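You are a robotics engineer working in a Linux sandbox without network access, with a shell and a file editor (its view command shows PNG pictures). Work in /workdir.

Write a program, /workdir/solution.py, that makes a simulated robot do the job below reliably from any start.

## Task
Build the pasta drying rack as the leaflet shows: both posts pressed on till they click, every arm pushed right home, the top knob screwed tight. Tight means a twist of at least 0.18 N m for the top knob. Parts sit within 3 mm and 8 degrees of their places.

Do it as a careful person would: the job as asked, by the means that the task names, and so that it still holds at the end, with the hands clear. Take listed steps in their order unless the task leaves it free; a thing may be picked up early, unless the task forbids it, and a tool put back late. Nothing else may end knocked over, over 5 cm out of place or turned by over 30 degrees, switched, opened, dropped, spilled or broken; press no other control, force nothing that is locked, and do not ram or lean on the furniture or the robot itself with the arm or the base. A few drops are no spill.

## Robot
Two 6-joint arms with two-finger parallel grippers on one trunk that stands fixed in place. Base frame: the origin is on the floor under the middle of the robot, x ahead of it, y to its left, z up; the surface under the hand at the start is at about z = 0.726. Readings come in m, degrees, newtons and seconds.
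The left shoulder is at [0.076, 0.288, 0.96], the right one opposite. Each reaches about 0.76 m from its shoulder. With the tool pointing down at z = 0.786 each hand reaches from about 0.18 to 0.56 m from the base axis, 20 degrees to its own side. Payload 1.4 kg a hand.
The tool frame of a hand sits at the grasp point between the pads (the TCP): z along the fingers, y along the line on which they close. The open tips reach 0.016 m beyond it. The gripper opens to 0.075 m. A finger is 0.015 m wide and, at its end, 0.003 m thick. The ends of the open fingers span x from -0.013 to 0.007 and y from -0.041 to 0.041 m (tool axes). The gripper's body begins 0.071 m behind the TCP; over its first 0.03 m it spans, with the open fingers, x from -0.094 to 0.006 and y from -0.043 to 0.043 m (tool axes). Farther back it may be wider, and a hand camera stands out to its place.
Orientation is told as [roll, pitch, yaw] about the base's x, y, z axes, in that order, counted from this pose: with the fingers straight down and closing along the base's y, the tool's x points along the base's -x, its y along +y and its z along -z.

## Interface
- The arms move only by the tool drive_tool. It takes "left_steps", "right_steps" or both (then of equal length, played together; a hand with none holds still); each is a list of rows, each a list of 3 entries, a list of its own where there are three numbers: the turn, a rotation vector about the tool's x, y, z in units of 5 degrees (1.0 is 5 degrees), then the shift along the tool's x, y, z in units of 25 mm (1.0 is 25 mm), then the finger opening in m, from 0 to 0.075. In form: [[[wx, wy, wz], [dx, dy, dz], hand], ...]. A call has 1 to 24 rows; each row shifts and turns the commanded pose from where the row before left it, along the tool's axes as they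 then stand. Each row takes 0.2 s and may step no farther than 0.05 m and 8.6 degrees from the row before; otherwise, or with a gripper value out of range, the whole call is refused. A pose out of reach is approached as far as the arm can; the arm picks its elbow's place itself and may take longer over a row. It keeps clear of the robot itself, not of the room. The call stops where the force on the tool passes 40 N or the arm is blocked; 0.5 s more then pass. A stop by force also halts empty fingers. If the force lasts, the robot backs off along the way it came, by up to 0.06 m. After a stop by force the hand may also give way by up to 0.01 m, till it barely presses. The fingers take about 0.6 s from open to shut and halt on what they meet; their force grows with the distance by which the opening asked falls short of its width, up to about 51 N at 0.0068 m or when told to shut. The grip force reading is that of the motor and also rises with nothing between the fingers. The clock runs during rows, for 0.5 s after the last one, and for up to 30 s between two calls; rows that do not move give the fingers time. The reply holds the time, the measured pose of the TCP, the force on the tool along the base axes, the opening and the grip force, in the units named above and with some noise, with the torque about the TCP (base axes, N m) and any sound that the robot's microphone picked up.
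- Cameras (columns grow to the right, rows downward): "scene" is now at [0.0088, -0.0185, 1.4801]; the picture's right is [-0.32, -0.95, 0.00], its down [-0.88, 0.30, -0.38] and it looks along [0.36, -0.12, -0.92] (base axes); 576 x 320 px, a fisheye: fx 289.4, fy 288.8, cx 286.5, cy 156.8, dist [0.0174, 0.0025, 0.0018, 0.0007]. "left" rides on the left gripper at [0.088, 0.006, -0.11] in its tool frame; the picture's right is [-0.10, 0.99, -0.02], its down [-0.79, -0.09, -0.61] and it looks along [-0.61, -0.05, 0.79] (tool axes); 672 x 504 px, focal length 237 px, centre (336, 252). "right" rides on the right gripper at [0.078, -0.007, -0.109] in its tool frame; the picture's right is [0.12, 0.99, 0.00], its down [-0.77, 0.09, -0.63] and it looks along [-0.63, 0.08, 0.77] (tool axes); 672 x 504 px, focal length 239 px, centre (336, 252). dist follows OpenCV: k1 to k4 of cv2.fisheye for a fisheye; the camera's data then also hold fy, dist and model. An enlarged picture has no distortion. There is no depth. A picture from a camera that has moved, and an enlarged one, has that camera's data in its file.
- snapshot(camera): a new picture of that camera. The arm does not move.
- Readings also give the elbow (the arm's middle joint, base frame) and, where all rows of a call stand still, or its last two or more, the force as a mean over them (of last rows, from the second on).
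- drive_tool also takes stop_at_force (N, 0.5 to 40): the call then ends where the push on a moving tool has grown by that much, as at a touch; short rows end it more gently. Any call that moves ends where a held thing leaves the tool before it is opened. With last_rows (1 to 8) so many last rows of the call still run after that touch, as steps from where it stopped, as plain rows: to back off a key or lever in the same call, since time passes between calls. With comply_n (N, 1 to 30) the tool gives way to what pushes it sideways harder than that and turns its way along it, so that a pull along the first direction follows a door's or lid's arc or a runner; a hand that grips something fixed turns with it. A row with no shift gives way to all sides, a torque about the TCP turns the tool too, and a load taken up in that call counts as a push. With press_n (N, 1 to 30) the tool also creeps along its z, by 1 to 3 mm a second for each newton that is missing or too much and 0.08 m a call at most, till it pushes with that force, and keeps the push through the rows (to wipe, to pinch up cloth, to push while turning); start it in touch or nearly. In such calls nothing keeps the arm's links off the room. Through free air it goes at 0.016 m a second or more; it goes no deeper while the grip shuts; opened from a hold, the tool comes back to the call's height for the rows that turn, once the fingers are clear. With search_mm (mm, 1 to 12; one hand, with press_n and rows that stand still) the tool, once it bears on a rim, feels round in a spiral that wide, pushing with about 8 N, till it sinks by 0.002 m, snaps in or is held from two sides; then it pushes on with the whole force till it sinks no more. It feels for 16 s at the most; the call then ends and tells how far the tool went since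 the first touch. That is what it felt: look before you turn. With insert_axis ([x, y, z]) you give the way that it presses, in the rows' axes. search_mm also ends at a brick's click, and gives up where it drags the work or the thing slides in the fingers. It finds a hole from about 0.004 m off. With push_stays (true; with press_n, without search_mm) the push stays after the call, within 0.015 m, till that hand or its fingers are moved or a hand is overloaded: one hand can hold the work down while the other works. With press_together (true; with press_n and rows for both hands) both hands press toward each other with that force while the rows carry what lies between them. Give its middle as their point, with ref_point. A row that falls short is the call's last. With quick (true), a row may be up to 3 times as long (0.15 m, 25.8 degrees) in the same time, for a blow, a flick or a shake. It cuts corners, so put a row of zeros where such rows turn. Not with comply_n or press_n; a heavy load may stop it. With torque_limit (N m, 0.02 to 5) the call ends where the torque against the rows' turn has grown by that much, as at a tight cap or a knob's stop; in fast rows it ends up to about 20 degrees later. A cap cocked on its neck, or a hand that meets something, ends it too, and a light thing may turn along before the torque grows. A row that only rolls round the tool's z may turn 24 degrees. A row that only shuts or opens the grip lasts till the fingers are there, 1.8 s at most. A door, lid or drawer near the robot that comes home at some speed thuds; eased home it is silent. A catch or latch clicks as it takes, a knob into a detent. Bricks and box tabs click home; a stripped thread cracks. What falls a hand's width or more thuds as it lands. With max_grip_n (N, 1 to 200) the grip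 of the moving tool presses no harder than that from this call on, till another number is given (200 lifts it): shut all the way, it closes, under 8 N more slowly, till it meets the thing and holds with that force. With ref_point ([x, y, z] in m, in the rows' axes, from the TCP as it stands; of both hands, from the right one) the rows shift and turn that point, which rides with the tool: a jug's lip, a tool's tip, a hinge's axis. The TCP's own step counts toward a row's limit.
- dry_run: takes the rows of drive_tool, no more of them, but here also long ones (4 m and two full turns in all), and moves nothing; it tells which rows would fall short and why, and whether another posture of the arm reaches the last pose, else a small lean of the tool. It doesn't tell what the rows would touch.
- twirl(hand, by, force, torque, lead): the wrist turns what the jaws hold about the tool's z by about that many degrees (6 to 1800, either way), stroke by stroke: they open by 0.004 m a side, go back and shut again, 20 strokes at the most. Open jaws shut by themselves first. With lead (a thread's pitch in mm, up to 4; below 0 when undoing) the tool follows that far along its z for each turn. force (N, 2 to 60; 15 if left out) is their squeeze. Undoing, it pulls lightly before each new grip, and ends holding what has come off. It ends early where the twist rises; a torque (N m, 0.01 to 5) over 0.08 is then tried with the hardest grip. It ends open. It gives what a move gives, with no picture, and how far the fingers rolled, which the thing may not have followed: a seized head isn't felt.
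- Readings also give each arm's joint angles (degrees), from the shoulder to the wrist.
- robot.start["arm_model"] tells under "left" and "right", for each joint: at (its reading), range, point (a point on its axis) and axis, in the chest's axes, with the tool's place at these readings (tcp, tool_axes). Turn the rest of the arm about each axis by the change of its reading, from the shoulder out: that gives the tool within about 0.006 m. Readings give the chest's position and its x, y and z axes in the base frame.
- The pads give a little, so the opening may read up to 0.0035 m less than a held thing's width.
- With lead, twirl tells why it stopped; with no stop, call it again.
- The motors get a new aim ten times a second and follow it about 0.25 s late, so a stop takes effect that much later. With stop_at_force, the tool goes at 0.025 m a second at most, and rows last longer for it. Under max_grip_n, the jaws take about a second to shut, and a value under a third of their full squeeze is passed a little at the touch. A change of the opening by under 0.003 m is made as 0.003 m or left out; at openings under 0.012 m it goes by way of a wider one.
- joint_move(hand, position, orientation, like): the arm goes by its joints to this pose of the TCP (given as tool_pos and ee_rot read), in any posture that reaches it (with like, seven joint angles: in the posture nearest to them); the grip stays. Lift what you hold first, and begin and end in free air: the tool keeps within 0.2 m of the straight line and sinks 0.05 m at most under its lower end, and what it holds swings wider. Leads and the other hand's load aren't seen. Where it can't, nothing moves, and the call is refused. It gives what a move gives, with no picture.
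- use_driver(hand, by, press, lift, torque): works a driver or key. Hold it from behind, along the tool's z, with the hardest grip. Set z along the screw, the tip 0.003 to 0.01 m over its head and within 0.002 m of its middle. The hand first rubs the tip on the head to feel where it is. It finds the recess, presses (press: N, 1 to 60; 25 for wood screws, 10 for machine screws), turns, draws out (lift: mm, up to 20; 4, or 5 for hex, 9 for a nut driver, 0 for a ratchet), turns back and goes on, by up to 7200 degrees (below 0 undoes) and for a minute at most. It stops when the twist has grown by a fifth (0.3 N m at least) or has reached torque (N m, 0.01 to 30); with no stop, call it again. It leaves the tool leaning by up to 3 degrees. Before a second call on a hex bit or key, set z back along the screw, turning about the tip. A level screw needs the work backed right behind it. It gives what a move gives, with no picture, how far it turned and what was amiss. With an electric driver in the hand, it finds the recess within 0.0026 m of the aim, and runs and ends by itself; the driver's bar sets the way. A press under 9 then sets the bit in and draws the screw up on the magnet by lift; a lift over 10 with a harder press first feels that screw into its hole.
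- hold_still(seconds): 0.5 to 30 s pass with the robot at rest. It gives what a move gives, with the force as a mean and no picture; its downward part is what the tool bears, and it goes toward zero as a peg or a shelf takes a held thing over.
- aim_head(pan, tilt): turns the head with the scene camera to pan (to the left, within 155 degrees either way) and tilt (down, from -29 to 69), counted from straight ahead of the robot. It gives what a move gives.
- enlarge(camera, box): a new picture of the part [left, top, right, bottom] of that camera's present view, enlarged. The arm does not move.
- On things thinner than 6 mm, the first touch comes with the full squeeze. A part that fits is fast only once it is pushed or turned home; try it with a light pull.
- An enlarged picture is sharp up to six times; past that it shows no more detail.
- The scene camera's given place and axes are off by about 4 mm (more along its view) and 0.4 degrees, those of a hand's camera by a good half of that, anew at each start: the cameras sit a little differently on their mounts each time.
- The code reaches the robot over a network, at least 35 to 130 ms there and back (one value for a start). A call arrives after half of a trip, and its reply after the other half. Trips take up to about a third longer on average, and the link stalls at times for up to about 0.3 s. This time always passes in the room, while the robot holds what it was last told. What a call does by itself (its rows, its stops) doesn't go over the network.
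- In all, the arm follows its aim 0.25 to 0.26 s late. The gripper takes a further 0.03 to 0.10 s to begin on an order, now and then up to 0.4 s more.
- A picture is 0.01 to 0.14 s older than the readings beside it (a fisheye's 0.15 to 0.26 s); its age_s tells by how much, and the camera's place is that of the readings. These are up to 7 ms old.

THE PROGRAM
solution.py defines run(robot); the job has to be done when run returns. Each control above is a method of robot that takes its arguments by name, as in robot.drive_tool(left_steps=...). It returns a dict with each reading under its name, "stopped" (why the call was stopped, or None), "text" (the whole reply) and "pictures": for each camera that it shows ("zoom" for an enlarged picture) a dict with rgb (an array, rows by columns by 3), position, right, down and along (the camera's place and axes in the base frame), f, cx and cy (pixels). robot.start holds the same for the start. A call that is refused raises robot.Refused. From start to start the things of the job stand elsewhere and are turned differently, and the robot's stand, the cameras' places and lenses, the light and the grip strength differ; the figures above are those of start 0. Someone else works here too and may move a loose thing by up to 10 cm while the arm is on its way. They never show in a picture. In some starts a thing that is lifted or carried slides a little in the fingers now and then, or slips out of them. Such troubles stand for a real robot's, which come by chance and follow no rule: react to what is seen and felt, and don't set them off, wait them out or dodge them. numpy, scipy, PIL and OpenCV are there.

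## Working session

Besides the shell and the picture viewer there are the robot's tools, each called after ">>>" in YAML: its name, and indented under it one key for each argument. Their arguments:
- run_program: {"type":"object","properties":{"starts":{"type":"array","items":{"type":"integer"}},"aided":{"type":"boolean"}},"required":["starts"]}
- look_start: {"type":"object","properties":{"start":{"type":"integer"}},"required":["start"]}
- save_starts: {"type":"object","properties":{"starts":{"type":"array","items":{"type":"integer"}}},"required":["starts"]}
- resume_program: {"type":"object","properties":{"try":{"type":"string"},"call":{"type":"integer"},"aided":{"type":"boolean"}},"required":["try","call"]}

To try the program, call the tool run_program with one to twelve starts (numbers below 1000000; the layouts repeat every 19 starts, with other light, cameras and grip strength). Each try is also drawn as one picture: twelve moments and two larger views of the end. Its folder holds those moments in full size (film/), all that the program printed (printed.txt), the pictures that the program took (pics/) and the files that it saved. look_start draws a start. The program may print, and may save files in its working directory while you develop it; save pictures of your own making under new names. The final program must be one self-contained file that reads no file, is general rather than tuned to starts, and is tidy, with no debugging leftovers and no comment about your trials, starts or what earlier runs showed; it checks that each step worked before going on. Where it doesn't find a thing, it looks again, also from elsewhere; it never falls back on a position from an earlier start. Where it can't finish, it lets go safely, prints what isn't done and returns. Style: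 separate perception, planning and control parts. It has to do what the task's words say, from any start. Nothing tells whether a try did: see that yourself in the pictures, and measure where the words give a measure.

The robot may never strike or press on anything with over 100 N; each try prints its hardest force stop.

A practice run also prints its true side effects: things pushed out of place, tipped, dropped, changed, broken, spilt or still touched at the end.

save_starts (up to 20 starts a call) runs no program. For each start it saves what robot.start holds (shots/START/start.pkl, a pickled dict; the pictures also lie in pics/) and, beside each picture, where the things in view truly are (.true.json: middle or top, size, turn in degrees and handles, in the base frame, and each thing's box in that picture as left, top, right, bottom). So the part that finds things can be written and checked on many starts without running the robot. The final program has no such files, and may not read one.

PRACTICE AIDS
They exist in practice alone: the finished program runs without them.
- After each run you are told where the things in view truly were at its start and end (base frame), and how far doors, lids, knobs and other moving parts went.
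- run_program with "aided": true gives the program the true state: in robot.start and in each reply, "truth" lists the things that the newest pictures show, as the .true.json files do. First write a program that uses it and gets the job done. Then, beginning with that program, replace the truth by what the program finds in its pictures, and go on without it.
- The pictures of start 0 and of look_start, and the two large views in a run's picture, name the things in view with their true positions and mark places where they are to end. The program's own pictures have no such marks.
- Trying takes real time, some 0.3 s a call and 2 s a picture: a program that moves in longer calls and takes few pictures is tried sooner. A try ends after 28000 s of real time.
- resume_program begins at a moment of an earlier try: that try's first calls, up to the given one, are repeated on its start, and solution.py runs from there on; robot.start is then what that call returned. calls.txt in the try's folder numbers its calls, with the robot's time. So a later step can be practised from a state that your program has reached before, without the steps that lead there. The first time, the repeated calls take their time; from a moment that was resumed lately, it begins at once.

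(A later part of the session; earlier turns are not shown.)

```bash
cd /workdir && cat src/h_control.py
```

```text
# ======================================================================================
# Control: driving the soft arms
# ======================================================================================


class Link:
    """Passes calls to the robot, and each reply's readings on to the world."""

    def __init__(self, robot, world):
        self.robot, self.world = robot, world
        self.start = self.reply = robot.start

    def call(self, name, **arguments):
        try:
            reply = getattr(self.robot, name)(**arguments)
        except self.robot.Refused as refusal:
            raise Trouble(f"the robot refused {name}: {refusal}") from None
        if "left_tool_pos" in reply:
            self.reply = reply
            for hand in self.world.hands:
                hand.update(reply)
        return reply

    def clicked(self):
        return any(sound in str(self.reply.get("heard")) for sound in ("snap", "click"))


class Controller:
    """Moves the arms. It keeps track of each commanded pose, from which the rows of a call go on."""

    FRICTION = np.array([0.43, 0.38, 0.5, 0.62, 0.66, 0.6]) * DEG
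    SCATTER = np.array([0.2, 0.17, 0.2, 0.13, 0.08, 0.08]) * DEG
    STIFFNESS = np.array([80.0, 80.0, 80.0, 10.0, 10.0, 10.0])
    FLEX, MOST_WINDUP = 0.06, 27 * DEG

    def __init__(self, link, world, planner):
        self.link, self.world, self.planner = link, world, planner

    @staticmethod
    def strides(hand, path):
        """The steps between rows of joints, where 1 is the longest that a row may take."""
        poses = hand.kinematics.forward(path)
        steps = inv(poses[:-1]) @ poses[1:]
        return np.maximum(norm(steps[:, :3, 3]) / 0.045, norm(rot_log(steps)) / (7.5 * DEG)) + 1e-9

    def play(self, paths, **options):
        """Commands each hand through its rows of joints, all together. Returns why it stopped, or None."""
        count = max(map(len, paths.values()))
        paths = {hand: np.array([self.commanded(hand), *path] + [path[-1]] * (count - len(path))) for hand, path in paths.items()}
        pieces = np.ceil(np.max([self.strides(*item) for item in paths.items()], 0) / 1.03).astype(int)
        steps = {}
        for hand, path in paths.items():
            rows = steps[hand.name + "_steps"] = []
            for T in hand.kinematics.forward(np.vstack([np.linspace(a, b, n + 1)[1:] for a, b, n in zip(path, path[1:], pieces)])):
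                step, hand.aim = gap(inv(hand.aim) @ T).round(9), T
                rows.append([(step[3:] / (5 * DEG)).tolist(), (step[:3] / 0.025).tolist(), float(hand.opening)])
        for first in range(0, pieces.sum(), 24):
            reply = self.link.call("drive_tool", **{key: rows[first:first + 24] for key, rows in steps.items()}, **options)
            if reply["stopped"] or any("hand out of reach" in key for key in reply):
                for hand in paths:
                    hand.aim = hand.reading
                return reply["stopped"] or "out of reach"
        return None

    def jump(self, hand, joints):
        """Lets the robot find its own way to these joints, which sets the commanded pose anew."""
        T = hand.kinematics.forward(joints)
        angles = Rotation.from_matrix(T[:3, :3] @ np.diag([-1.0, 1.0, -1.0])).as_euler("xyz", degrees=True)
        self.link.call("joint_move", hand=hand.name, position=T[:3, 3].tolist(), orientation=angles.tolist(),
                       like=np.insert(joints / DEG, 2, 0).tolist())
        hand.aim = T

    def lead(self, hand, joints, ways, spring=0):
        """How far the command has to run ahead of joints that move these ways (-1 to 1), against friction and sag.

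        spring is how far each joint's spring is to be wound up besides, to push on something.
        """
        own = hand.kinematics.weight(joints) / self.STIFFNESS
        load = -9.81 * (Kit.MASS[hand.held.kind] if hand.held else 0) * hand.kinematics.jacobian(joints)[2] / self.STIFFNESS - spring
        return (self.FRICTION + 0.15 * np.abs(own + load)) * ways - 0.025 * own - load

    def rows(self, hand, waypoints, pace):
        """Rows along joint waypoints that start and end gently; pace 1 is the longest step allowed."""
        dense = np.vstack([leg(a, b, 0.5 * DEG) for a, b in zip(waypoints, waypoints[1:])])
        way, speed = np.r_[0, np.cumsum(self.strides(hand, dense))], [1.0]
        while sum(speed) * pace < way[-1]:
            count = len(speed) + 1
            speed = [min(1.0, (i + 1) / 3, (count - i) / 3) for i in range(count)]
        marks = np.cumsum(speed) / sum(speed) * way[-1]
        return np.array([np.interp(marks, way, column) for column in dense.T]).T

    def commanded(self, hand):
        return hand.kinematics.inverse(hand.aim)

    def travel(self, hand, goal):
        """Takes an arm to these joints by a free route."""
        route = self.planner.route(hand, goal)
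        rows = self.rows(hand, [self.commanded(hand)] + route[1:], 0.7 if hand.held else 1.0)
        stop = self.play({hand: rows})
        if stop:
            raise Trouble(f"the {hand.name} hand was stopped on its way: {stop}")
        self.jump(hand, goal + self.lead(hand, goal, np.clip((goal - hand.joints) / (0.4 * DEG), -0.8, 0.8)))

    @staticmethod
    def line(hand, T, count):
        """So many rows of joints that take the tool to this pose, with what it holds going straight."""
        ends = hand.tool.world @ hand.point, T @ hand.point
        return hand.solve(np.array([blend(*ends, t) for t in np.linspace(0, 1, count)]) @ inv(hand.point))

    def glide(self, goals, pace=0.25):
        """Moves each hand's tool in a straight line to its goal."""
        paths = {}
        for hand, T in goals.items():
            line = self.line(hand, T, 16)
            if (hand.kinematics.margin(line) < -1.5 * DEG).any():
                raise Trouble(f"the {hand.name} hand can't reach along its line")
            rows = self.rows(hand, line, pace)
            ways = np.clip(np.diff(np.r_[line[:1], rows], axis=0) / (0.1 * DEG), -1, 1)
            led = [q + self.lead(hand, q, way) for q, way in zip(rows, ways)]
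            paths[hand] = [*led, led[-1], rows[-1]]
        stop = self.play(paths)
        if stop:
            raise Trouble(f"a hand was stopped on its line: {stop}")

    def correction(self, hand, T, leeway):
        """How far a tool is from its goal, in leeways, and the steps of the fewest joints that make up for it.

        leeway tells what it may be off along and round the axes of the held part, or else of the tool.
        """
        now, goal = hand.tool.world @ hand.point, T @ hand.point
        weigh = np.kron(np.eye(2), goal[:3, :3].T) / leeway[:, None]
        slopes, miss = weigh @ hand.kinematics.jacobian(hand.joints, now[:3, 3]), weigh @ difference(goal, now)
        options = []
        for used in list(itertools.product((0, 1), repeat=6))[1:]:
            step = np.linalg.lstsq(np.r_[slopes * used, np.eye(6) / (10 * DEG)], np.r_[miss, np.zeros(6)], rcond=None)[0]
            options.append((np.hypot(3 * norm(miss - slopes @ step), norm(norm(slopes.T) * self.SCATTER * used)), step * used))
        return norm(miss), min(options, key=lambda option: option[0])[1]

    def tap(self, steps, learn=True):
        """Knocks joints over their friction by these steps, and learns how hard a knock that takes."""
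        before, paths = {hand: hand.joints for hand in steps}, {}
        for hand, step in steps.items():
            q, ways = hand.joints, np.sign(step) * np.where(step > 0, *hand.stiction)
            knock = q + self.lead(hand, q, ways) + step + np.clip(0.2 * step, -0.2 * DEG, 0.2 * DEG)
            paths[hand] = [knock, knock, q + step + self.lead(hand, q, 0)]
        self.play(paths)
        for hand, step in steps.items():
            log('tap', hand.name[0], (step / DEG).round(2), ((hand.joints - before[hand]) / DEG).round(2))
            if learn:
                went = (hand.joints - before[hand]) * np.sign(step)
                lack = np.where(went < 0.04 * DEG, np.maximum(np.abs(step), 0.13 * DEG), 0.5 * (np.abs(step) - went))
                change = np.clip(lack / (self.lead(hand, hand.joints, 1) - self.lead(hand, hand.joints, 0)), -0.2, 0.3)
                hand.stiction = np.clip(hand.stiction + change * np.array([step > 0, step < 0]), 0.5, 3)

    def settle(self, goals, leeway=units(1.5, 2), tries=8):
        """Taps the joints until each tool is within the leeway of its goal."""
        for _ in range(tries):
            fixes = {hand: self.correction(hand, T, leeway) for hand, T in goals.items()}
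            steps = {hand: step for hand, (miss, step) in fixes.items() if miss > 1}
            if not steps:
                break
            self.tap(steps)

    def press(self, goals, loads):
        """Leans each tool toward its goal, where it would put this force and torque on the held part's end.

        Each joint is a spring, so each is commanded beyond its place by its own share of the load.
        Returns whether that could be done.
        """
        paths, springs = {}, {}
        count = 2 + int(max(norm(difference(T, hand.tool.world)[3:]) for hand, T in goals.items()) / (3 * DEG))
        for hand, T in goals.items():
            line, paths[hand] = self.line(hand, T, count), []
            for before, joints in zip(line, line[1:]):
                point = (hand.pose_at(joints) @ hand.point)[:3, 3]
                spring = springs[hand] = hand.kinematics.jacobian(joints, point).T @ loads[hand] / self.STIFFNESS
                windup = self.lead(hand, joints, np.clip((joints - before) / (0.25 * DEG), -0.8, 0.8), spring)
                paths[hand].append(joints + windup + self.FLEX * spring - hand.flex)
                if not np.abs(windup).max() < self.MOST_WINDUP or hand.kinematics.margin(paths[hand][-1]) < -1.5 * DEG:
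                    return False
        for hand, path in paths.items():
            hand.flex = self.FLEX * springs[hand]
            paths[hand] = [(self.commanded(hand) + path[0]) / 2, *path, path[-1], path[-1]]
        return not self.play(paths)

    def grip(self, openings, **options):
        for hand, opening in openings.items():
            hand.opening = opening
        self.play({hand: [self.commanded(hand)] * 3 for hand in openings}, **options)
```

```bash
cd /workdir && cat src/i_skills.py src/j_job.py
```

```text
# ======================================================================================
# Control: handling single parts
# ======================================================================================


class Skills:
    """Steps that move and look in turn. Each raises Trouble if it didn't work."""

    def __init__(self, world, eyes, planner, control):
        self.world, self.eyes, self.planner, self.control = world, eyes, planner, control

    def move(self, hand, T):
        hand.tool.local = np.eye(4)
        self.control.travel(hand, hand.solve(T))

    def rest(self, *hands):
        for hand in hands:
            if norm(difference(hand.tool.world, self.planner.rest_pose(hand))[:3]) > 0.03:
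                self.move(hand, self.planner.rest_pose(hand))

    def take(self, *holds):
        """Closes the fingers on loose parts, or on parts of the rack."""
        busy = [hold.hand for hold in holds]
        self.rest(*(hand for hand in self.world.hands if hand not in busy and not hand.held))
        for hold in holds:
            log("hold", hold.part.kind, hold.hand.name, "%.1f" % hold.cost, mm(hold.grasp)[2], "tilt %.0f" % (np.arctan2(-hold.grasp[2, 0], hold.grasp[2, 2]) / DEG % 360), "%.0f" % (hold.opening / MM), hold.part.middle)
            hold.part.world, hold.hand.opening = hold.origin, hold.opening
            self.move(hold.hand, hover(hold.part, hold.origin @ hold.grasp))
        if holds[0].part.parent:
            self.check(busy)
        goals = {}
        for hold in holds:
            part = hold.part
            if part.parent is None and not self.eyes.locate(hold.hand, part):
                raise Trouble(f"the {part.kind} isn't where it was")
            goals[hold.hand] = part.world @ (np.eye(4) if part.kind == "hub" else respun(part.world, hold.origin)) @ hold.grasp
        self.control.glide(goals)
        self.control.settle(goals, units((1.5, 1, 1.5), 2))
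        self.control.grip({hand: 0 for hand in goals})
        log("take", part.kind, *[(mm(inv(T) @ hand.tool.world), hand.width) for hand, T in goals.items()])
        if not all(self.grips(hold.hand, hold.part) for hold in holds):
            raise Trouble(f"the fingers missed the {part.kind}")

    def grips(self, hand, part):
        return abs(hand.width + 1.5 * MM - CARRYING[part.kind].width * self.world.kit.mm) < 3.5 * MM

    def let_go(self, *hands):
        self.control.grip({hand: min(Hand.OPEN, hand.width + 16 * MM) for hand in hands})
        for hand in hands:
            hand.held = hand.mate = None
        self.control.glide({hand: self.planner.retreat(hand) for hand in hands})

    def pick(self, *holds):
        if holds:
            self.take(*holds)
            for hold in holds:
                hold.hand.carry(hold.part)
            self.control.glide({hold.hand: shift(HOVER * Z) @ hold.hand.tool.world for hold in holds})
        for hold in holds:
            self.inspect(hold.hand)

    def inspect(self, hand):
        if not self.grips(hand, hand.held) or not self.eyes.in_hand(hand):
            raise Trouble(f"the {hand.held.kind} has slipped")

    def put_down(self, hand, goal):
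        part = hand.held
        tool_at = lambda height: shift(height * Z) @ goal @ inv(part.local)
        unload = {hand: np.r_[-9.81 * Kit.MASS[part.kind] * Z, 0 * Z]}
        self.move(hand, tool_at(HOVER))
        if hand.width < 4 * MM:
            raise Trouble(f"the {part.kind} has slipped")
        self.eyes.in_hand(hand)
        self.control.glide({hand: tool_at(5 * MM)})
        self.control.settle({hand: tool_at(3 * MM)}, tries=3)
        self.control.press({hand: tool_at(-3 * MM)}, unload)
        self.control.press({hand: hand.tool.world}, unload)
        part.attach(None)
        part.world = goal
        self.let_go(hand)

    def relay(self, hold):
        """Lays a loose part elsewhere."""
        self.pick(hold)
        self.put_down(hold.hand, hold.goal)
        if not self.eyes.locate(hold.hand, hold.part, 3):
            raise Trouble(f"the {hold.part.kind} isn't where it was put")

    def check(self, hands, across=2):
        if not self.eyes.rack(hands, across):
            raise Trouble("the rack isn't as it was")

    def look(self, mate, across=2):
        if not self.grips(mate.hand, mate.part):
            raise Trouble(f"the {mate.part.kind} has slipped")
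        if not self.eyes.mating(mate, across):
            self.inspect(mate.hand)
            if not self.eyes.mating(mate, 6):
                raise Trouble(f"the {mate.part.kind} and its seat aren't both seen")

    def align(self, mate):
        """Brings a held part onto the axis of its seat, just short of touching."""
        self.control.glide({mate.hand: mate.tool_at(mate.entry + 6 * MM)})
        for gap_mm in (3, 2, 2, 2):
            self.control.settle({mate.hand: mate.tool_at(mate.entry + gap_mm * MM)}, units((0.6, 0.6, 1.2), 2))
            self.look(mate)
            if norm(mate.offset[:2]) < 0.8 * MM and norm(mate.offset[3:]) < 2.5 * DEG:
                break

    def lean(self, mates, force, ahead, spin=0):
        goals = {mate.hand: mate.tool_at(max(mate.height - ahead, min(mate.height, -3 * MM)), spin) for mate in mates}
        done = self.control.press(goals, {mate.hand: np.r_[-force * mate.home[:3, 2], 0 * Z] for mate in mates})
        log("lean", force, done, *[(mate.offset / units(1, 1)).round(1) for mate in mates], *[mate.hand.force for mate in mates])
        return done

    def enter(self, hand, under, errand):
        """Starts the held part into a seat on the part under it, with a light push. Returns the two as a mate."""
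        goal = self.planner.best_goal(hand, errand)
        if goal is None:
            raise Trouble(f"the {hand.held.kind} can't be brought to its seat as it is held")
        mate = Mate(hand, under, errand.seats[[T is goal for T in errand.goals].index(True)])
        depth, force = {"arm": (3.2 * MM, 1.5), "knob": (-1 * MM, 1.5)}.get(mate.part.kind, (5 * MM, 4))
        self.move(hand, mate.tool_at(mate.entry + STAND_OFF))
        hand.mate = mate
        self.inspect(hand)
        self.look(mate)
        for _ in range(4):
            self.align(mate)
            for _ in range(3):
                if mate.height > mate.entry - 2 * MM:
                    step = self.control.correction(hand, mate.tool_at(mate.height - 2.5 * MM), units((0.6, 0.6, 0.8), 2))[1]
                    self.control.tap({hand: step}, False)
                    log("creep", (mate.offset / units(1, 1)).round(1))
            for _ in range(2):
                for share in (0, 0.5, 1):
                    if mate.height > mate.entry - depth - 1.5 * MM:
                        self.lean([mate], share * force, 3 * MM)
                self.lean([mate], 0, 0)
                self.look(mate, 3)
                if mate.height < mate.entry - depth:
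                    return mate
        raise Trouble(f"the {mate.part.kind} doesn't go in")

    def push(self, mate, most):
        """Pushes a part along its axis, harder whenever it hardly moves. Tells whether it clicked."""
        force, clicked = 2, False
        for _ in range(40):
            before = mate.height
            if force > most or clicked or not self.lean([mate], force, 4 * MM if force < 8 else 2 * MM):
                break
            clicked = self.control.link.clicked()
            force += 4 * (before - mate.height < 1.5 * MM)
        for share in (0.5, 0):
            self.lean([mate], share * min(force, most), 0)
        return clicked

    def work_in(self, mates):
        """Pushes two opposite arms toward each other and twists them to and fro, and tells whether they came to a stop."""
        force, left, stalled = 12, [np.inf, np.inf], False
        for share in (0.3, 0.65):
            self.lean(mates, share * force, 2 * MM)
        while not stalled and len(left) < 14 and force > 5 and np.ptp([mate.height for mate in mates]) < 25 * MM:
            done = all([self.lean(mates, force, 2 * MM, spin * DEG) for spin in (10, -10)])
            force = min(force + 1, 16) if done else force - 3
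            left.append(sum(mate.height for mate in mates))
            stalled = left[-3] - left[-1] < 2 * MM
        for share in (1, 0.5, 0):
            self.lean(mates, share * force, 0)
        return stalled

    def release(self, *mates):
        for mate in mates:
            mate.part.attach(mate.under)
            mate.part.seat = mate.seat
        self.let_go(*(mate.hand for mate in mates))

    def seize(self, *holds):
        """Takes hold of parts that are in their seats. Returns them as mates."""
        self.take(*holds)
        for hold in holds:
            part, under = hold.part, hold.part.parent
            seat = part.seat @ respun(part.seat, part.local)
            hold.hand.carry(part)
            hold.hand.mate = Mate(hold.hand, under, seat)
        return [hold.hand.mate for hold in holds]

    def regrasp(self, parts):
        """Takes hold of each of these parts in its seat, with one of the hands given for it."""
        holds = [self.planner.choose(part, Errand(hands, [part.world]), PRESSING[part.kind]) for part, hands in parts.items()]
        if None in holds:
            raise Trouble("a part of the rack can't be reached")
        return self.seize(*holds) if holds else []

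    def swing(self, hold):
        """Turns and slides the whole rack by one of its hubs."""
        hand, hub, foot = hold.hand, hold.part, self.world.foot
        mate, = self.seize(hold)
        start = hub.world
        self.control.glide({hand: hold.goal @ inv(hub.local)}, 0.4)
        self.control.settle({hand: hold.goal @ inv(hub.local)}, units(3, 2), 3)
        self.control.press({hand: hand.tool.world}, {hand: np.zeros(6)})
        went = difference(hub.world, start)
        foot.world = shift(*went[:2], 0) @ foot.world @ turn(2, went[5])
        hub.world = mate.home
        self.release(mate)
        self.check([hand], 5)


# ======================================================================================
# The job
# ======================================================================================


class Job:
    """The leaflet's steps. Each does only what is still undone, so after any trouble the build is simply begun again."""

    def __init__(self, robot):
        self.world = World(robot.start)
        self.link = Link(robot, self.world)
        self.planner = Planner(self.world)
        self.eyes = Eyes(self.link, self.world)
        self.control = Controller(self.link, self.world, self.planner)
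        self.skills = Skills(self.world, self.eyes, self.planner, self.control)
        self.site = None

    def prepare(self):
        """Finds the work, and the errors of the arms and the cameras."""
        world = self.world
        for hand in world.hands:
            self.control.jump(hand, hand.solve(self.planner.rest_pose(hand)))
        self.eyes.aim(0)
        tiles = self.eyes.first_survey()
        sights = {hand: [] for hand in world.hands}
        for hand in world.hands:
            for joints in self.planner.lookouts(hand, 6):
                self.control.travel(hand, joints)
                view = self.eyes.sight(hand, not sights[hand])
                sights[hand] += [view] * (view is not None)
            self.skills.rest(hand)
        result = self.eyes.calibrate(tiles, sights)
        log("calibrated", [len(v) for v in sights.values()], "%.1f" % result.cost, "scale %.4f" % (world.kit.mm / MM), *[(h.zero / DEG).round(1) for h in world.hands], self.eyes.missing())
        self.site = self.planner.site()

    def provide(self, kind, errand):
        """A hold by which a loose part of this kind can be brought to a goal. If need be, one is first laid elsewhere."""
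        world, sides = self.world, [hand.side for hand in errand.hands]
        for detours in range(5):
            parts = sorted(world.loose(kind), key=lambda part: norm(part.middle - self.site[:3, 3]))
            parts = [part for part in parts if np.sign(place(inv(self.site), part.middle)[1]) in sides] or parts
            hold = self.planner.direct(parts, errand)
            cost = hold.cost if hold else np.inf
            detour = self.planner.detour(parts, errand, cost + 2) if cost > 9 and detours < 4 else None
            if detour is None:
                break
            self.skills.relay(detour)
        if hold is None:
            raise Trouble(f"there is no {kind} that can be taken")
        return hold

    def place_foot(self):
        world = self.world
        if len(world.rack) == 1 and norm(world.foot.world[:2, 3] - self.site[:2, 3]) > 20 * MM:
            errand = Errand(world.hands, [self.site @ turn(2, yaw * DEG) for yaw in range(30, 360, 60)], HOVER * Z)
            self.skills.relay(self.provide("foot", errand))

    def clear_site(self):
        """Lays aside the parts that would be out of reach under the rack's arms."""
        world = self.world
        for part in world.loose("knob") + world.loose("short post") + world.loose("hub"):
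            if norm((part.middle - world.foot.middle)[:2]) < 0.175:
                hold = self.planner.choose(part, self.planner.aside(part, part.world, world.hands), MOVING[part.kind])
                if hold:
                    self.skills.relay(hold)

    def stack(self, kind, under):
        """Sets a post or a hub on the part under it, and presses a post on till it clicks."""
        world, skills = self.world, self.skills
        if not world.on(under, kind):
            errand = Errand.onto(under, kind, world.kit.seats(kind, under.kind), world.hands)
            hold = self.provide(kind, errand)
            skills.pick(hold)
            self.seat(skills.enter(hold.hand, under, errand))
        part, = world.on(under, kind)
        for _ in range(2):
            if not part.home:
                self.seat(*skills.regrasp({part: world.hands}))
        if not part.home:
            raise Trouble(f"the {kind} doesn't go home")
        return part

    def seat(self, mate):
        part = mate.part
        clicked = self.skills.push(mate, 8 if part.kind == "hub" else 34)
        self.skills.release(mate)
        self.skills.check([mate.hand])
        part.home = part.offset[2] < 1.5 * MM and (clicked or part.kind == "hub")
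        self.skills.rest(mate.hand)
        save(self, part.kind[:4] + str(len(self.world.rack)))

    def face(self, hub, hole):
        """Turns the rack on its site until this hole faces the left hand."""
        for _ in range(5):
            angle = wrap(heading(self.site[:3, 1]) - heading(hub.world[:3, 0]) - hole * np.pi / 3)
            slide = (self.site - hub.world)[:3, 3] * (1, 1, 0)
            log("face", angle / DEG, slide / MM)
            if abs(angle) < 6 * DEG and norm(slide) < 25 * MM:
                return
            slide *= min(1, 30 * MM / norm(slide))
            goals = [shift(slide) @ hub.world @ turn(2, np.clip(angle, -most * DEG, most * DEG)) for most in (70, 35)]
            hold = self.planner.choose(hub, Errand(self.world.hands, goals, costs=(0, 5)), PRESSING["hub"])
            if hold is None:
                return
            self.skills.swing(hold)
            self.skills.rest(hold.hand)

    def pair(self, hub, first):
        """Pushes arms into two opposite holes at once, so that each hand bears the push of the other."""
        world, skills = self.world, self.skills
        self.face(hub, first)
        errands, started = {}, {}
        for hand, hole in zip(world.hands, (first, (first + 3) % 6)):
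            if world.arm_in(hub, hole):
                started[world.arm_in(hub, hole)] = [hand]
            else:
                seats = [world.kit.seats("arm", "hub")[hole] @ turn(2, spin * DEG) for spin in (0, -10, 10)]
                errands[hand] = Errand.onto(hub, "arm", seats, [hand])
        skills.pick(*(self.provide("arm", errand) for errand in errands.values()))
        mates = [skills.enter(hand, hub, errand) for hand, errand in errands.items()] + skills.regrasp(started)
        stalled = skills.work_in(mates)
        skills.release(*mates)
        skills.check(world.hands, 4)
        for mate in mates:
            mate.part.home = stalled and mate.part.offset[2] < 2 * MM and mate.part.astray < 2.5 * MM
        log("pair", stalled, *[(mate.part.offset / units(1, 1)).round(1) for mate in mates], *["%.1f" % (mate.part.astray / MM) for mate in mates])
        save(self, "pair%d" % len(world.rack))

    def fill(self, hub):
        """Gives a hub its six arms."""
        world = self.world
        for _ in range(7):
            arms = [world.arm_in(hub, hole) for hole in range(6)]
            holes = [hole for hole in range(6) if not all(arm and arm.home for arm in arms[hole % 3::3])]
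            if not holes:
                return
            if len(world.rack) == 3:
                self.clear_site()
            self.pair(hub, min(holes, key=lambda k: angle_between((hub.world @ world.kit.mouth(k))[:3, 2], self.site[:3, 1])))
        raise Trouble("an arm doesn't go home")

    def build(self):
        self.place_foot()
        post = self.stack("long post", self.world.foot)
        self.fill(self.stack("hub", post))
        stub = self.stack("short post", post)
        self.fill(self.stack("hub", stub))
```

```bash
cd /workdir && cat src/g_planning.py
```

```text
# ======================================================================================
# Planning: clearances, routes and grasps
# ======================================================================================

HOVER, STAND_OFF = 50 * MM, 25 * MM


class Trouble(Exception):
    """A step that didn't work."""


class Clearance:
    """Tells how far one arm, with what it carries, stays from everything else."""

    def __init__(self, world, hand, opening=None, ignore=(), load=None):
        self.world, self.hand = world, hand
        carried = world.carried(hand.tool)
        things = [p for p in world.parts if p not in carried] + [world.board, world.plate] + world.other(hand).bodies
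        things = [t for t in things + [world.leaflet] if t is not None and t not in ignore]
        berth = lambda thing: 0 if isinstance(thing, Part) else 4 * MM if thing is world.leaflet else 12 * MM
        self.balls = np.vstack([place_balls(t.world, t.shape.balls) + (0, 0, 0, berth(t)) for t in things])
        half = (hand.width if opening is None else opening) / 2
        on_tool = [(np.eye(4), hand.tool), (hand.camera.local, hand.camera), *zip((shift(half * Y), shift(-half * Y)), hand.fingers)]
        self.members = [(-1, hand.tool.local @ T, node.shape) for T, node in on_tool]
        self.members += [(i, np.eye(4), hand.limbs[i - 1].shape) for i in (2, 3)]
        if load is None:
            load = np.vstack([np.zeros((0, 4))] + [place_balls(inv(hand.tool.world), p.balls) for p in carried])
        self.load = place_balls(hand.tool.local, load)

    @staticmethod
    def _placed(frames, points):
        return points @ frames[:, :3, :3].transpose(0, 2, 1) + frames[:, None, :3, 3]

    def _near(self, centres, reach):
        return self.balls[(norm(self.balls[:, :3] - centres) - self.balls[:, 3]).min(0) < reach]

    def __call__(self, joints, enough=0.03):
        """The clearance at each row of joints, up to enough; it is negative also where the row is out of reach."""
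        joints = np.nan_to_num(np.atleast_2d(joints), nan=9.0)
        links = self.hand.links(joints)
        room = np.where(self.hand.kinematics.margin(joints) > 0, enough, -1.0)
        for index, offset, shape in self.members:
            frames, spare = links[index] @ offset, max(shape.slack - 1.5 * MM, 0)
            corners = self._placed(frames, shape.corners)
            room = np.minimum(room, (corners[..., 2] - self.world.ground(corners)).min(1) - spare)
            near = self._near(self._placed(frames, shape.centre[None]), shape.radius + enough)
            local = self._placed(inv(frames), near[:, :3])
            for planes in shape.pieces if len(near) else ():
                room = np.minimum(room, ((local @ planes[:, :3].T + planes[:, 3]).max(2) - near[:, 3]).min(1) - spare)
        for ball, centres in zip(self.load, self._placed(links[-1], self.load[:, :3]).transpose(1, 0, 2)):
            room = np.minimum(room, centres[:, 2] - self.world.ground(centres) - ball[3])
            room = np.minimum(room, (norm(self.balls[:, :3] - centres[:, None]) - self.balls[:, 3]).min(1) - ball[3])
        return room


def leg(start, goal, step=2.5 * DEG):
    return np.linspace(start, goal, 2 + int(norm(np.nan_to_num(goal - start) * (1, 1, 1, 0.6, 0.5, 0.4)) / step))


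class Planner:
    """Chooses routes and grasps. It moves nothing."""

    SHADOW = 0.2

    def __init__(self, world):
        self.world = world
        self.random = np.random.default_rng(0)

    def rest_pose(self, hand):
        """Beside the shoulder, out of the head's view of the work."""
        return shift(0.23, 0.46 * hand.side, 0.98) @ turn(2, 40 * DEG * hand.side) @ turn(1, 170 * DEG)

    def route(self, hand, goal, berth=0.025):
        """Joint waypoints from where the arm is to the goal's joints."""
        clearance, start = Clearance(self.world, hand), hand.joints
        ends = np.array([start, goal])
        tight = clearance(ends)
        if tight[1] < -2 * MM:
            raise Trouble(f"the {hand.name} hand can't get there")

        def clear(a, b):
            rows = leg(a, b)
            away = norm((rows[:, None] - ends) * (1, 1, 1, 0.6, 0.5, 0.4))
            return (clearance(rows) >= np.minimum(berth, (tight - 1.5 * MM + 0.06 * away).min(1))).all()

        def exits(joints):
            T = hand.pose_at(joints)
            ways = [0.06 * Z, 0.13 * Z, -0.08 * T[:3, 2], 0.08 * hand.side * Y, 0.08 * Z - 0.08 * T[:3, 2], -0.08 * X]
            return [joints] + [q for q in hand.solve(np.array([shift(way) @ T for way in ways])) if clear(joints, q)]

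        if clear(start, goal):
            return [start, goal]
        pairs = sorted(itertools.product(exits(start), exits(goal)), key=lambda p: norm(np.diff([start, *p, goal], axis=0)).sum())
        for a, b in pairs:
            if clear(a, b):
                return [start, a, b, goal]
        for attempt in range(400):
            a, b = pairs[self.random.integers(len(pairs))]
            via = a + self.random.uniform(0, 1, 6) * (b - a) + self.random.normal(0, (12 + attempt / 12) * DEG, 6)
            if clearance(via)[0] >= berth and abs(hand.pose_at(via)[1, 3]) < 0.55 and clear(a, via) and clear(via, b):
                return [start, a, via, b, goal]
        raise Trouble(f"no free route for the {hand.name} hand")

    def retreat(self, hand):
        """Where an open hand draws back to: along its fingers if it can, else more or less upward."""
        T = hand.tool.world
        ways = np.array([0.9 * HOVER * size * unit(up * Z - T[:3, 2]) for size in (1, 0.6) for up in (0, 0.5, 1.5, 10)])
        joints = hand.solve(np.array([[shift(share * way) @ T for way in ways] for share in (0.3, 0.6, 1)]))
        room = Clearance(self.world, hand)(joints.reshape(-1, 6), 2 * MM).reshape(3, -1)
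        return shift(ways[np.argmax(room.sum(0))]) @ T

    def lookouts(self, hand, count):
        """Joints, as different as can be, from which the hand's camera overlooks its half of the board."""
        world, chosen, poses = self.world, [], []
        for _ in range(1500):
            target = place(world.board.world, (self.random.uniform(-0.03, 0.05), hand.side * self.random.uniform(0, 0.2), 0))
            slant, way, roll = self.random.uniform((125, -180, -180), (175, 180, 180)) * DEG
            camera = shift(target) @ turn(2, way) @ turn(1, slant) @ turn(2, roll) @ shift(0, 0.04, -self.random.uniform(0.26, 0.36))
            poses.append(camera @ inv(hand.mount))
        joints = hand.solve(np.array(poses))
        joints = joints[(hand.kinematics.margin(joints) > 15 * DEG) & (np.abs(joints[:, 4] - np.pi / 2) < 50 * DEG)]
        joints = joints[Clearance(world, hand)(joints, 0.06) >= 0.06]
        chosen = [joints.mean(0)]
        for _ in range(count):
            chosen.append(joints[norm((joints[:, None] - chosen) / joints.std(0)).min(1).argmax()])
        return sorted(chosen[1:], key=lambda q: q[5])

    def room_for(self, part, poses):
        """How far a part would lie from all other things at each of these poses."""
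        world = self.world
        things = [p for p in world.parts if part not in p.chain()] + [world.board]
        others = np.vstack([place_balls(t.world, t.shape.balls) for t in things + [world.leaflet] if t is not None])
        own = [place_balls(T, part.shape.balls)[:, None] for T in poses]
        return np.array([(norm(balls[..., :3] - others[:, :3]) - balls[..., 3] - others[:, 3]).min() for balls in own])

    def site(self):
        """Where to build: a pose on the board whose y axis is the line on which the two hands push in a pair of arms."""
        world, kit = self.world, self.world.kit
        limit = (Kit.BOARD[0] - 62) * kit.mm
        spots = place(world.board.world, [(x, y, 0) for x in np.linspace(-limit, limit, 19) for y in np.arange(-10, 11) * 0.01])
        room = self.room_for(world.foot, [shift(spot) for spot in spots])
        cost = 3 * np.exp(-room / (4 * MM)) + np.square(place(inv(world.board.world), spots)[:, 1] / 0.06)
        for part in world.loose("hub") + world.loose("short post") + world.loose("knob"):
            cost += np.exp(-np.square(norm(spots - part.middle) / 0.15))
        sites = np.array([[shift(spot) @ turn(2, yaw * DEG) for yaw in range(-20, 21, 5)] for spot in spots])
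        arms = [shift(height * kit.mm * Z) @ kit.seats("arm", "hub")[0] for height in (160, 221)]
        holds = [shift(0.085 * Z) @ turn(2, np.pi) @ turn(1, 240 * DEG), shift(0.115 * Z) @ turn(1, 145 * DEG)]
        strain = sum(np.exp(-hand.ease(sites @ turn(2, hand.side * np.pi / 2) @ arm @ hold).clip(-0.2) / (12 * DEG))
                     for hand in world.hands for arm in arms for hold in holds)
        return sites[np.unravel_index(np.argmin(cost[:, None] + strain), strain.shape)]

    def grasps(self, part, style):
        """Tool poses in the part's frame, and what each costs."""
        if part.kind == "hub":
            ways = (np.arange(6) + 0.5) * np.pi / 3
        else:
            ways = heading(part.world[2, :3]) + np.arange(24) * np.pi / 12
        height, tilt, depth, way = np.array(list(itertools.product(style.heights, style.tilts, style.depths, ways)), float).T
        poses = turn(2, way) @ turn(1, tilt * DEG)
        poses[:, :3, 3] = np.outer(height * self.world.kit.mm, Z) - poses[:, :3, 2] * (16 - depth[:, None]) * MM
        lean, rise = (part.world @ poses)[:, 2, 1:3].T
        usable = (rise < -0.1) & (np.abs(lean) < 0.55)
        return poses[usable], (style.cost(height, tilt, depth) + np.square(lean / 0.25))[usable]

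    def choose(self, part, errand, style, below=np.inf):
        """The best hold by which a part can be taken and brought to one of the errand's goals, or None."""
        world, best, empty = self.world, Hold(below), np.zeros((0, 4))
        grasps, base = self.grasps(part, style)
        taking = np.array([hover(part, part.world @ grasps, share) for share in (0, 0.3, 1)])
        for hand in errand.hands:
            first = hand.ease(taking).min(0)
            usable = np.flatnonzero((first > 2 * DEG) & (base < best.cost))
            leaving = hand.solve(errand.stations(np.array(errand.goals)[:, None] @ grasps[usable]))
            second = hand.kinematics.margin(leaving).min(0)
            costs = np.where(second > 4 * DEG, 4 * np.exp(-second / (12 * DEG)), np.inf) + np.c_[errand.costs]
            costs += base[usable] + 2 * np.exp(-first[usable] / (8 * DEG))
            for opening, extra in style.openings(world.kit):
                before = Clearance(world, hand, opening, (), empty)
                after = Clearance(world, hand, opening, world.carried(part.chain()[-1]), empty)
                for i in np.argsort(costs.min(0)):
                    if costs[:, i].min() + extra >= best.cost:
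                        break
                    totals = costs[:, i] + extra + cramp(before(hand.solve(taking[:, usable[i]]), 0.01).min(), 1.5 * MM)
                    for k in np.argsort(totals)[:6]:
                        if totals[k] < best.cost:
                            cost = totals[k] + cramp(after(leaving[:, k, i], 0.02).min(), 4 * MM)
                            if cost < best.cost:
                                best = Hold(cost, hand, part, part.world, grasps[usable[i]], errand.goals[k], opening)
        return best if best.hand else None

    def direct(self, parts, errand):
        """A hold on the first of these loose parts that is easy to bring to a goal, else the best one, or None."""
        best = Hold(np.inf)
        for part in parts:
            for twin in part.twins() if best.cost > 4 else ():
                with part.imagined(twin):
                    best = self.choose(part, errand, CARRYING[part.kind], best.cost) or best
        return best if best.hand else None

    def resting_places(self, part, like, count):
        """Poses, lying as in the pose like or else standing, on free and flat spots away from the rack."""
        world, (deep, wide) = self.world, np.array(Kit.BOARD) * self.world.kit.mm
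        axis = like[:3, 2] * ((0, 0, 1) if abs(like[2, 2]) > 0.7 else (1, 1, 0))
        attitudes = [frame(axis, like[:3, 0])] + [np.eye(4)] * (part.kind in ("hub", "knob", "short post"))
        poses = []
        for x, y, yaw in self.random.uniform((0.04 - deep, -wide, 0), (deep + 0.12, wide, 2 * np.pi), (12 * count, 3)):
            T = turn(2, yaw) @ attitudes[len(poses) % len(attitudes)] @ shift(-part.shape.centre)
            spot, corners = place(world.board.world, (x, y, 0)), place(T, part.shape.corners)
            under = world.ground(spot + np.r_[0.6 * corners, wreath(0.025, 0, 0, 8)[:, :3]])
            if np.ptp(under) == 0 and world.plausible(spot) and norm((spot - world.foot.middle)[:2]) > self.SHADOW:
                poses.append(shift(*spot[:2], under[0] - corners[:, 2].min()) @ T)
        return [T for T, room in zip(poses, self.room_for(part, poses)) if room > 15 * MM][:count]

    def aside(self, part, like, hands):
        """The errand of laying a part on a free spot near the pose like, within easy reach and not behind the rack."""
        places = self.resting_places(part, like, 120)
        spots = np.array(places)[:, :3, 3]
        moves = np.array([norm(difference(T, like) / units(200, 120)) for T in places])
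        reach = np.min([norm((spots - hand.kinematics.base)[:, :2]) for hand in self.world.hands], 0)
        behind = np.exp(-np.square((spots - self.world.foot.middle)[:, 1] / 0.15))
        return Errand(hands, places, HOVER * Z, moves + (reach / 0.48) ** 8 + 4 * behind + 2 * np.exp(-self.room_for(part, places) / 0.03))

    def detour(self, parts, errand, below):
        """A hold by which a part can be laid where it is easy to take for an errand, or nearer to that; else None."""
        for part in parts[:2]:
            places, costs, hold = [], [], None
            for _ in range(8):
                for T in self.resting_places(part, part.world, 60):
                    with part.imagined(T):
                        costs.append((self.choose(part, errand, CARRYING[part.kind], 8) or Hold(np.inf)).cost)
                    places.append(T)
                good = [T for T, cost in zip(places, costs) if cost < np.inf][:30]
                if good:
                    further = [10 + min(norm(difference(T, G) / units(100, 20)) for G in good) for T in places]
                    laying = Errand(self.world.hands, places, HOVER * Z, np.minimum(costs, further))
                    hold = self.choose(part, laying, MOVING[part.kind], below)
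                if hold and hold.cost < 5 + len(places) / 60:
                    break
            if hold:
                return hold
        return None

    def best_goal(self, hand, errand):
        """The goal that a hand can best bring its part to, or None."""
        room, grasp = Clearance(self.world, hand, load=np.zeros((0, 4))), inv(hand.held.local)
        best = (np.inf, None)
        for goal, cost in zip(errand.goals, itertools.cycle(errand.costs)):
            joints = hand.solve(errand.stations(goal @ grasp))
            ease = hand.kinematics.margin(joints).min()
            spare = room(joints).min() if ease > 0 else -1
            if spare > -1.5 * MM:
                cost += 4 * np.exp(-ease / (12 * DEG)) + 4 * np.exp(-spare / (6 * MM))
                best = (cost, goal) if cost < best[0] else best
        return best[1]


def cramp(room, scale):
    """What it costs to work with so little room."""
    return 3 * np.exp(-room / scale) if room > 0.5 * MM else np.inf


def hover(part, tool, share=1.0):
    """Where the tool waits before it takes a part: above a loose one, and drawn back from one on the rack."""
    return shift(share * HOVER * Z) @ tool if part.parent is None else tool @ shift(-share * HOVER * Z)


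class Errand:
    """Poses, to one of which one of these hands is to bring a part; way_out leads from there to where it waits first."""

    def __init__(self, hands, goals, way_out=0 * Z, costs=(0,)):
        self.hands, self.goals, self.way_out, self.costs = hands, goals, way_out, np.array(costs)

    @classmethod
    def onto(cls, under, kind, seats, hands):
        """The errand of bringing a part of this kind to one of these seats on another."""
        goals = [under.world @ seat for seat in seats]
        errand = cls(hands, goals, goals[0][:3, 2] * (Kit.ENTRY[kind] * under.kit.mm + STAND_OFF))
        errand.seats = seats
        return errand

    def stations(self, tool):
        """The tool's poses at the goal, before it and after it."""
        return np.array([tool, shift(self.way_out) @ tool, tool @ shift(-HOVER * Z)])


class Hold:
    """A plan to take a part: its pose when the plan was made, the tool's pose in its frame, and its goal."""

    def __init__(self, cost, hand=None, part=None, origin=None, grasp=None, goal=None, opening=None):
        self.cost, self.hand, self.part, self.origin = cost, hand, part, origin
        self.grasp, self.goal, self.opening = grasp, goal, opening


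class Mate:
    """A held part and the seat that it is to take on the part under it."""

    def __init__(self, hand, under, seat):
        self.hand, self.part, self.under = hand, hand.held, under
        self.seat, self.entry = seat, Kit.ENTRY[hand.held.kind] * under.kit.mm

    @property
    def home(self):
        return self.under.world @ self.seat

    @property
    def offset(self):
        return gap(inv(self.home) @ self.part.world)

    @property
    def height(self):
        """How far the part still has to go along its axis."""
        return self.offset[2]

    def tool_at(self, height, spin=0):
        return self.home @ shift(height * Z) @ turn(2, spin) @ inv(self.part.local)


class Style:
    """How a kind of part is best held. Heights run along its axis; a tilt of 180 degrees is straight from
    above, and less than that puts the hand's camera lower; depths tell how far the finger tips pass its axis."""

    def __init__(self, width, heights, tilts, best_tilts, depths):
        self.width, self.heights, self.tilts, self.best_tilts, self.depths = width, heights, tilts, best_tilts, depths

    def cost(self, height, tilt, depth):
        slant = np.square(np.subtract.outer(self.best_tilts, tilt) / 30).min(0)
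        return np.abs(height - self.heights[0]) / 30 + slant + np.abs(depth - self.depths[0]) / 8

    def openings(self, kit):
        """How wide the fingers may stand as they come, and what that costs."""
        return [(min(Hand.OPEN, self.width * kit.mm + spare * MM), cost) for spare, cost in ((18, 0), (9, 1.5))]


CARRYING = {"foot": Style(42, (25,), range(130, 211, 10), [170], (6, 4)),
            "long post": Style(26, (75, 55, 95, 120), range(100, 261, 10), [120], (12, 8, 5)),
            "hub": Style(52.5, (14, 18), range(120, 231, 4), [140], (12, 8, 4, 0)),
            "arm": Style(11, (92, 104, 80, 68), [*range(100, 151, 10), *range(210, 271, 10)], [135, 225], (8, 6, 4, 2)),
            "short post": Style(26, (22,), range(95, 261, 5), [130], (12, 8, 5)),
            "knob": Style(30, (16,), range(110, 221, 5), [150], (12, 8, 5))}
MOVING = {kind: Style(style.width, style.heights + {"arm": (56, 44)}.get(kind, ()), range(30, 331, 10),
                      range(60, 301, 30), style.depths) for kind, style in CARRYING.items()}
PRESSING = {"long post": Style(26, (130,), range(120, 171, 10), [150], (12,)),
            "hub": Style(52.5, (14,), range(100, 231, 10), [140], (12, 8, 5)),
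            "arm": Style(11, (115,), range(120, 166, 5), [140], (12,)),
            "short post": Style(26, (24,), range(120, 171, 10), [150], (12,))}
```

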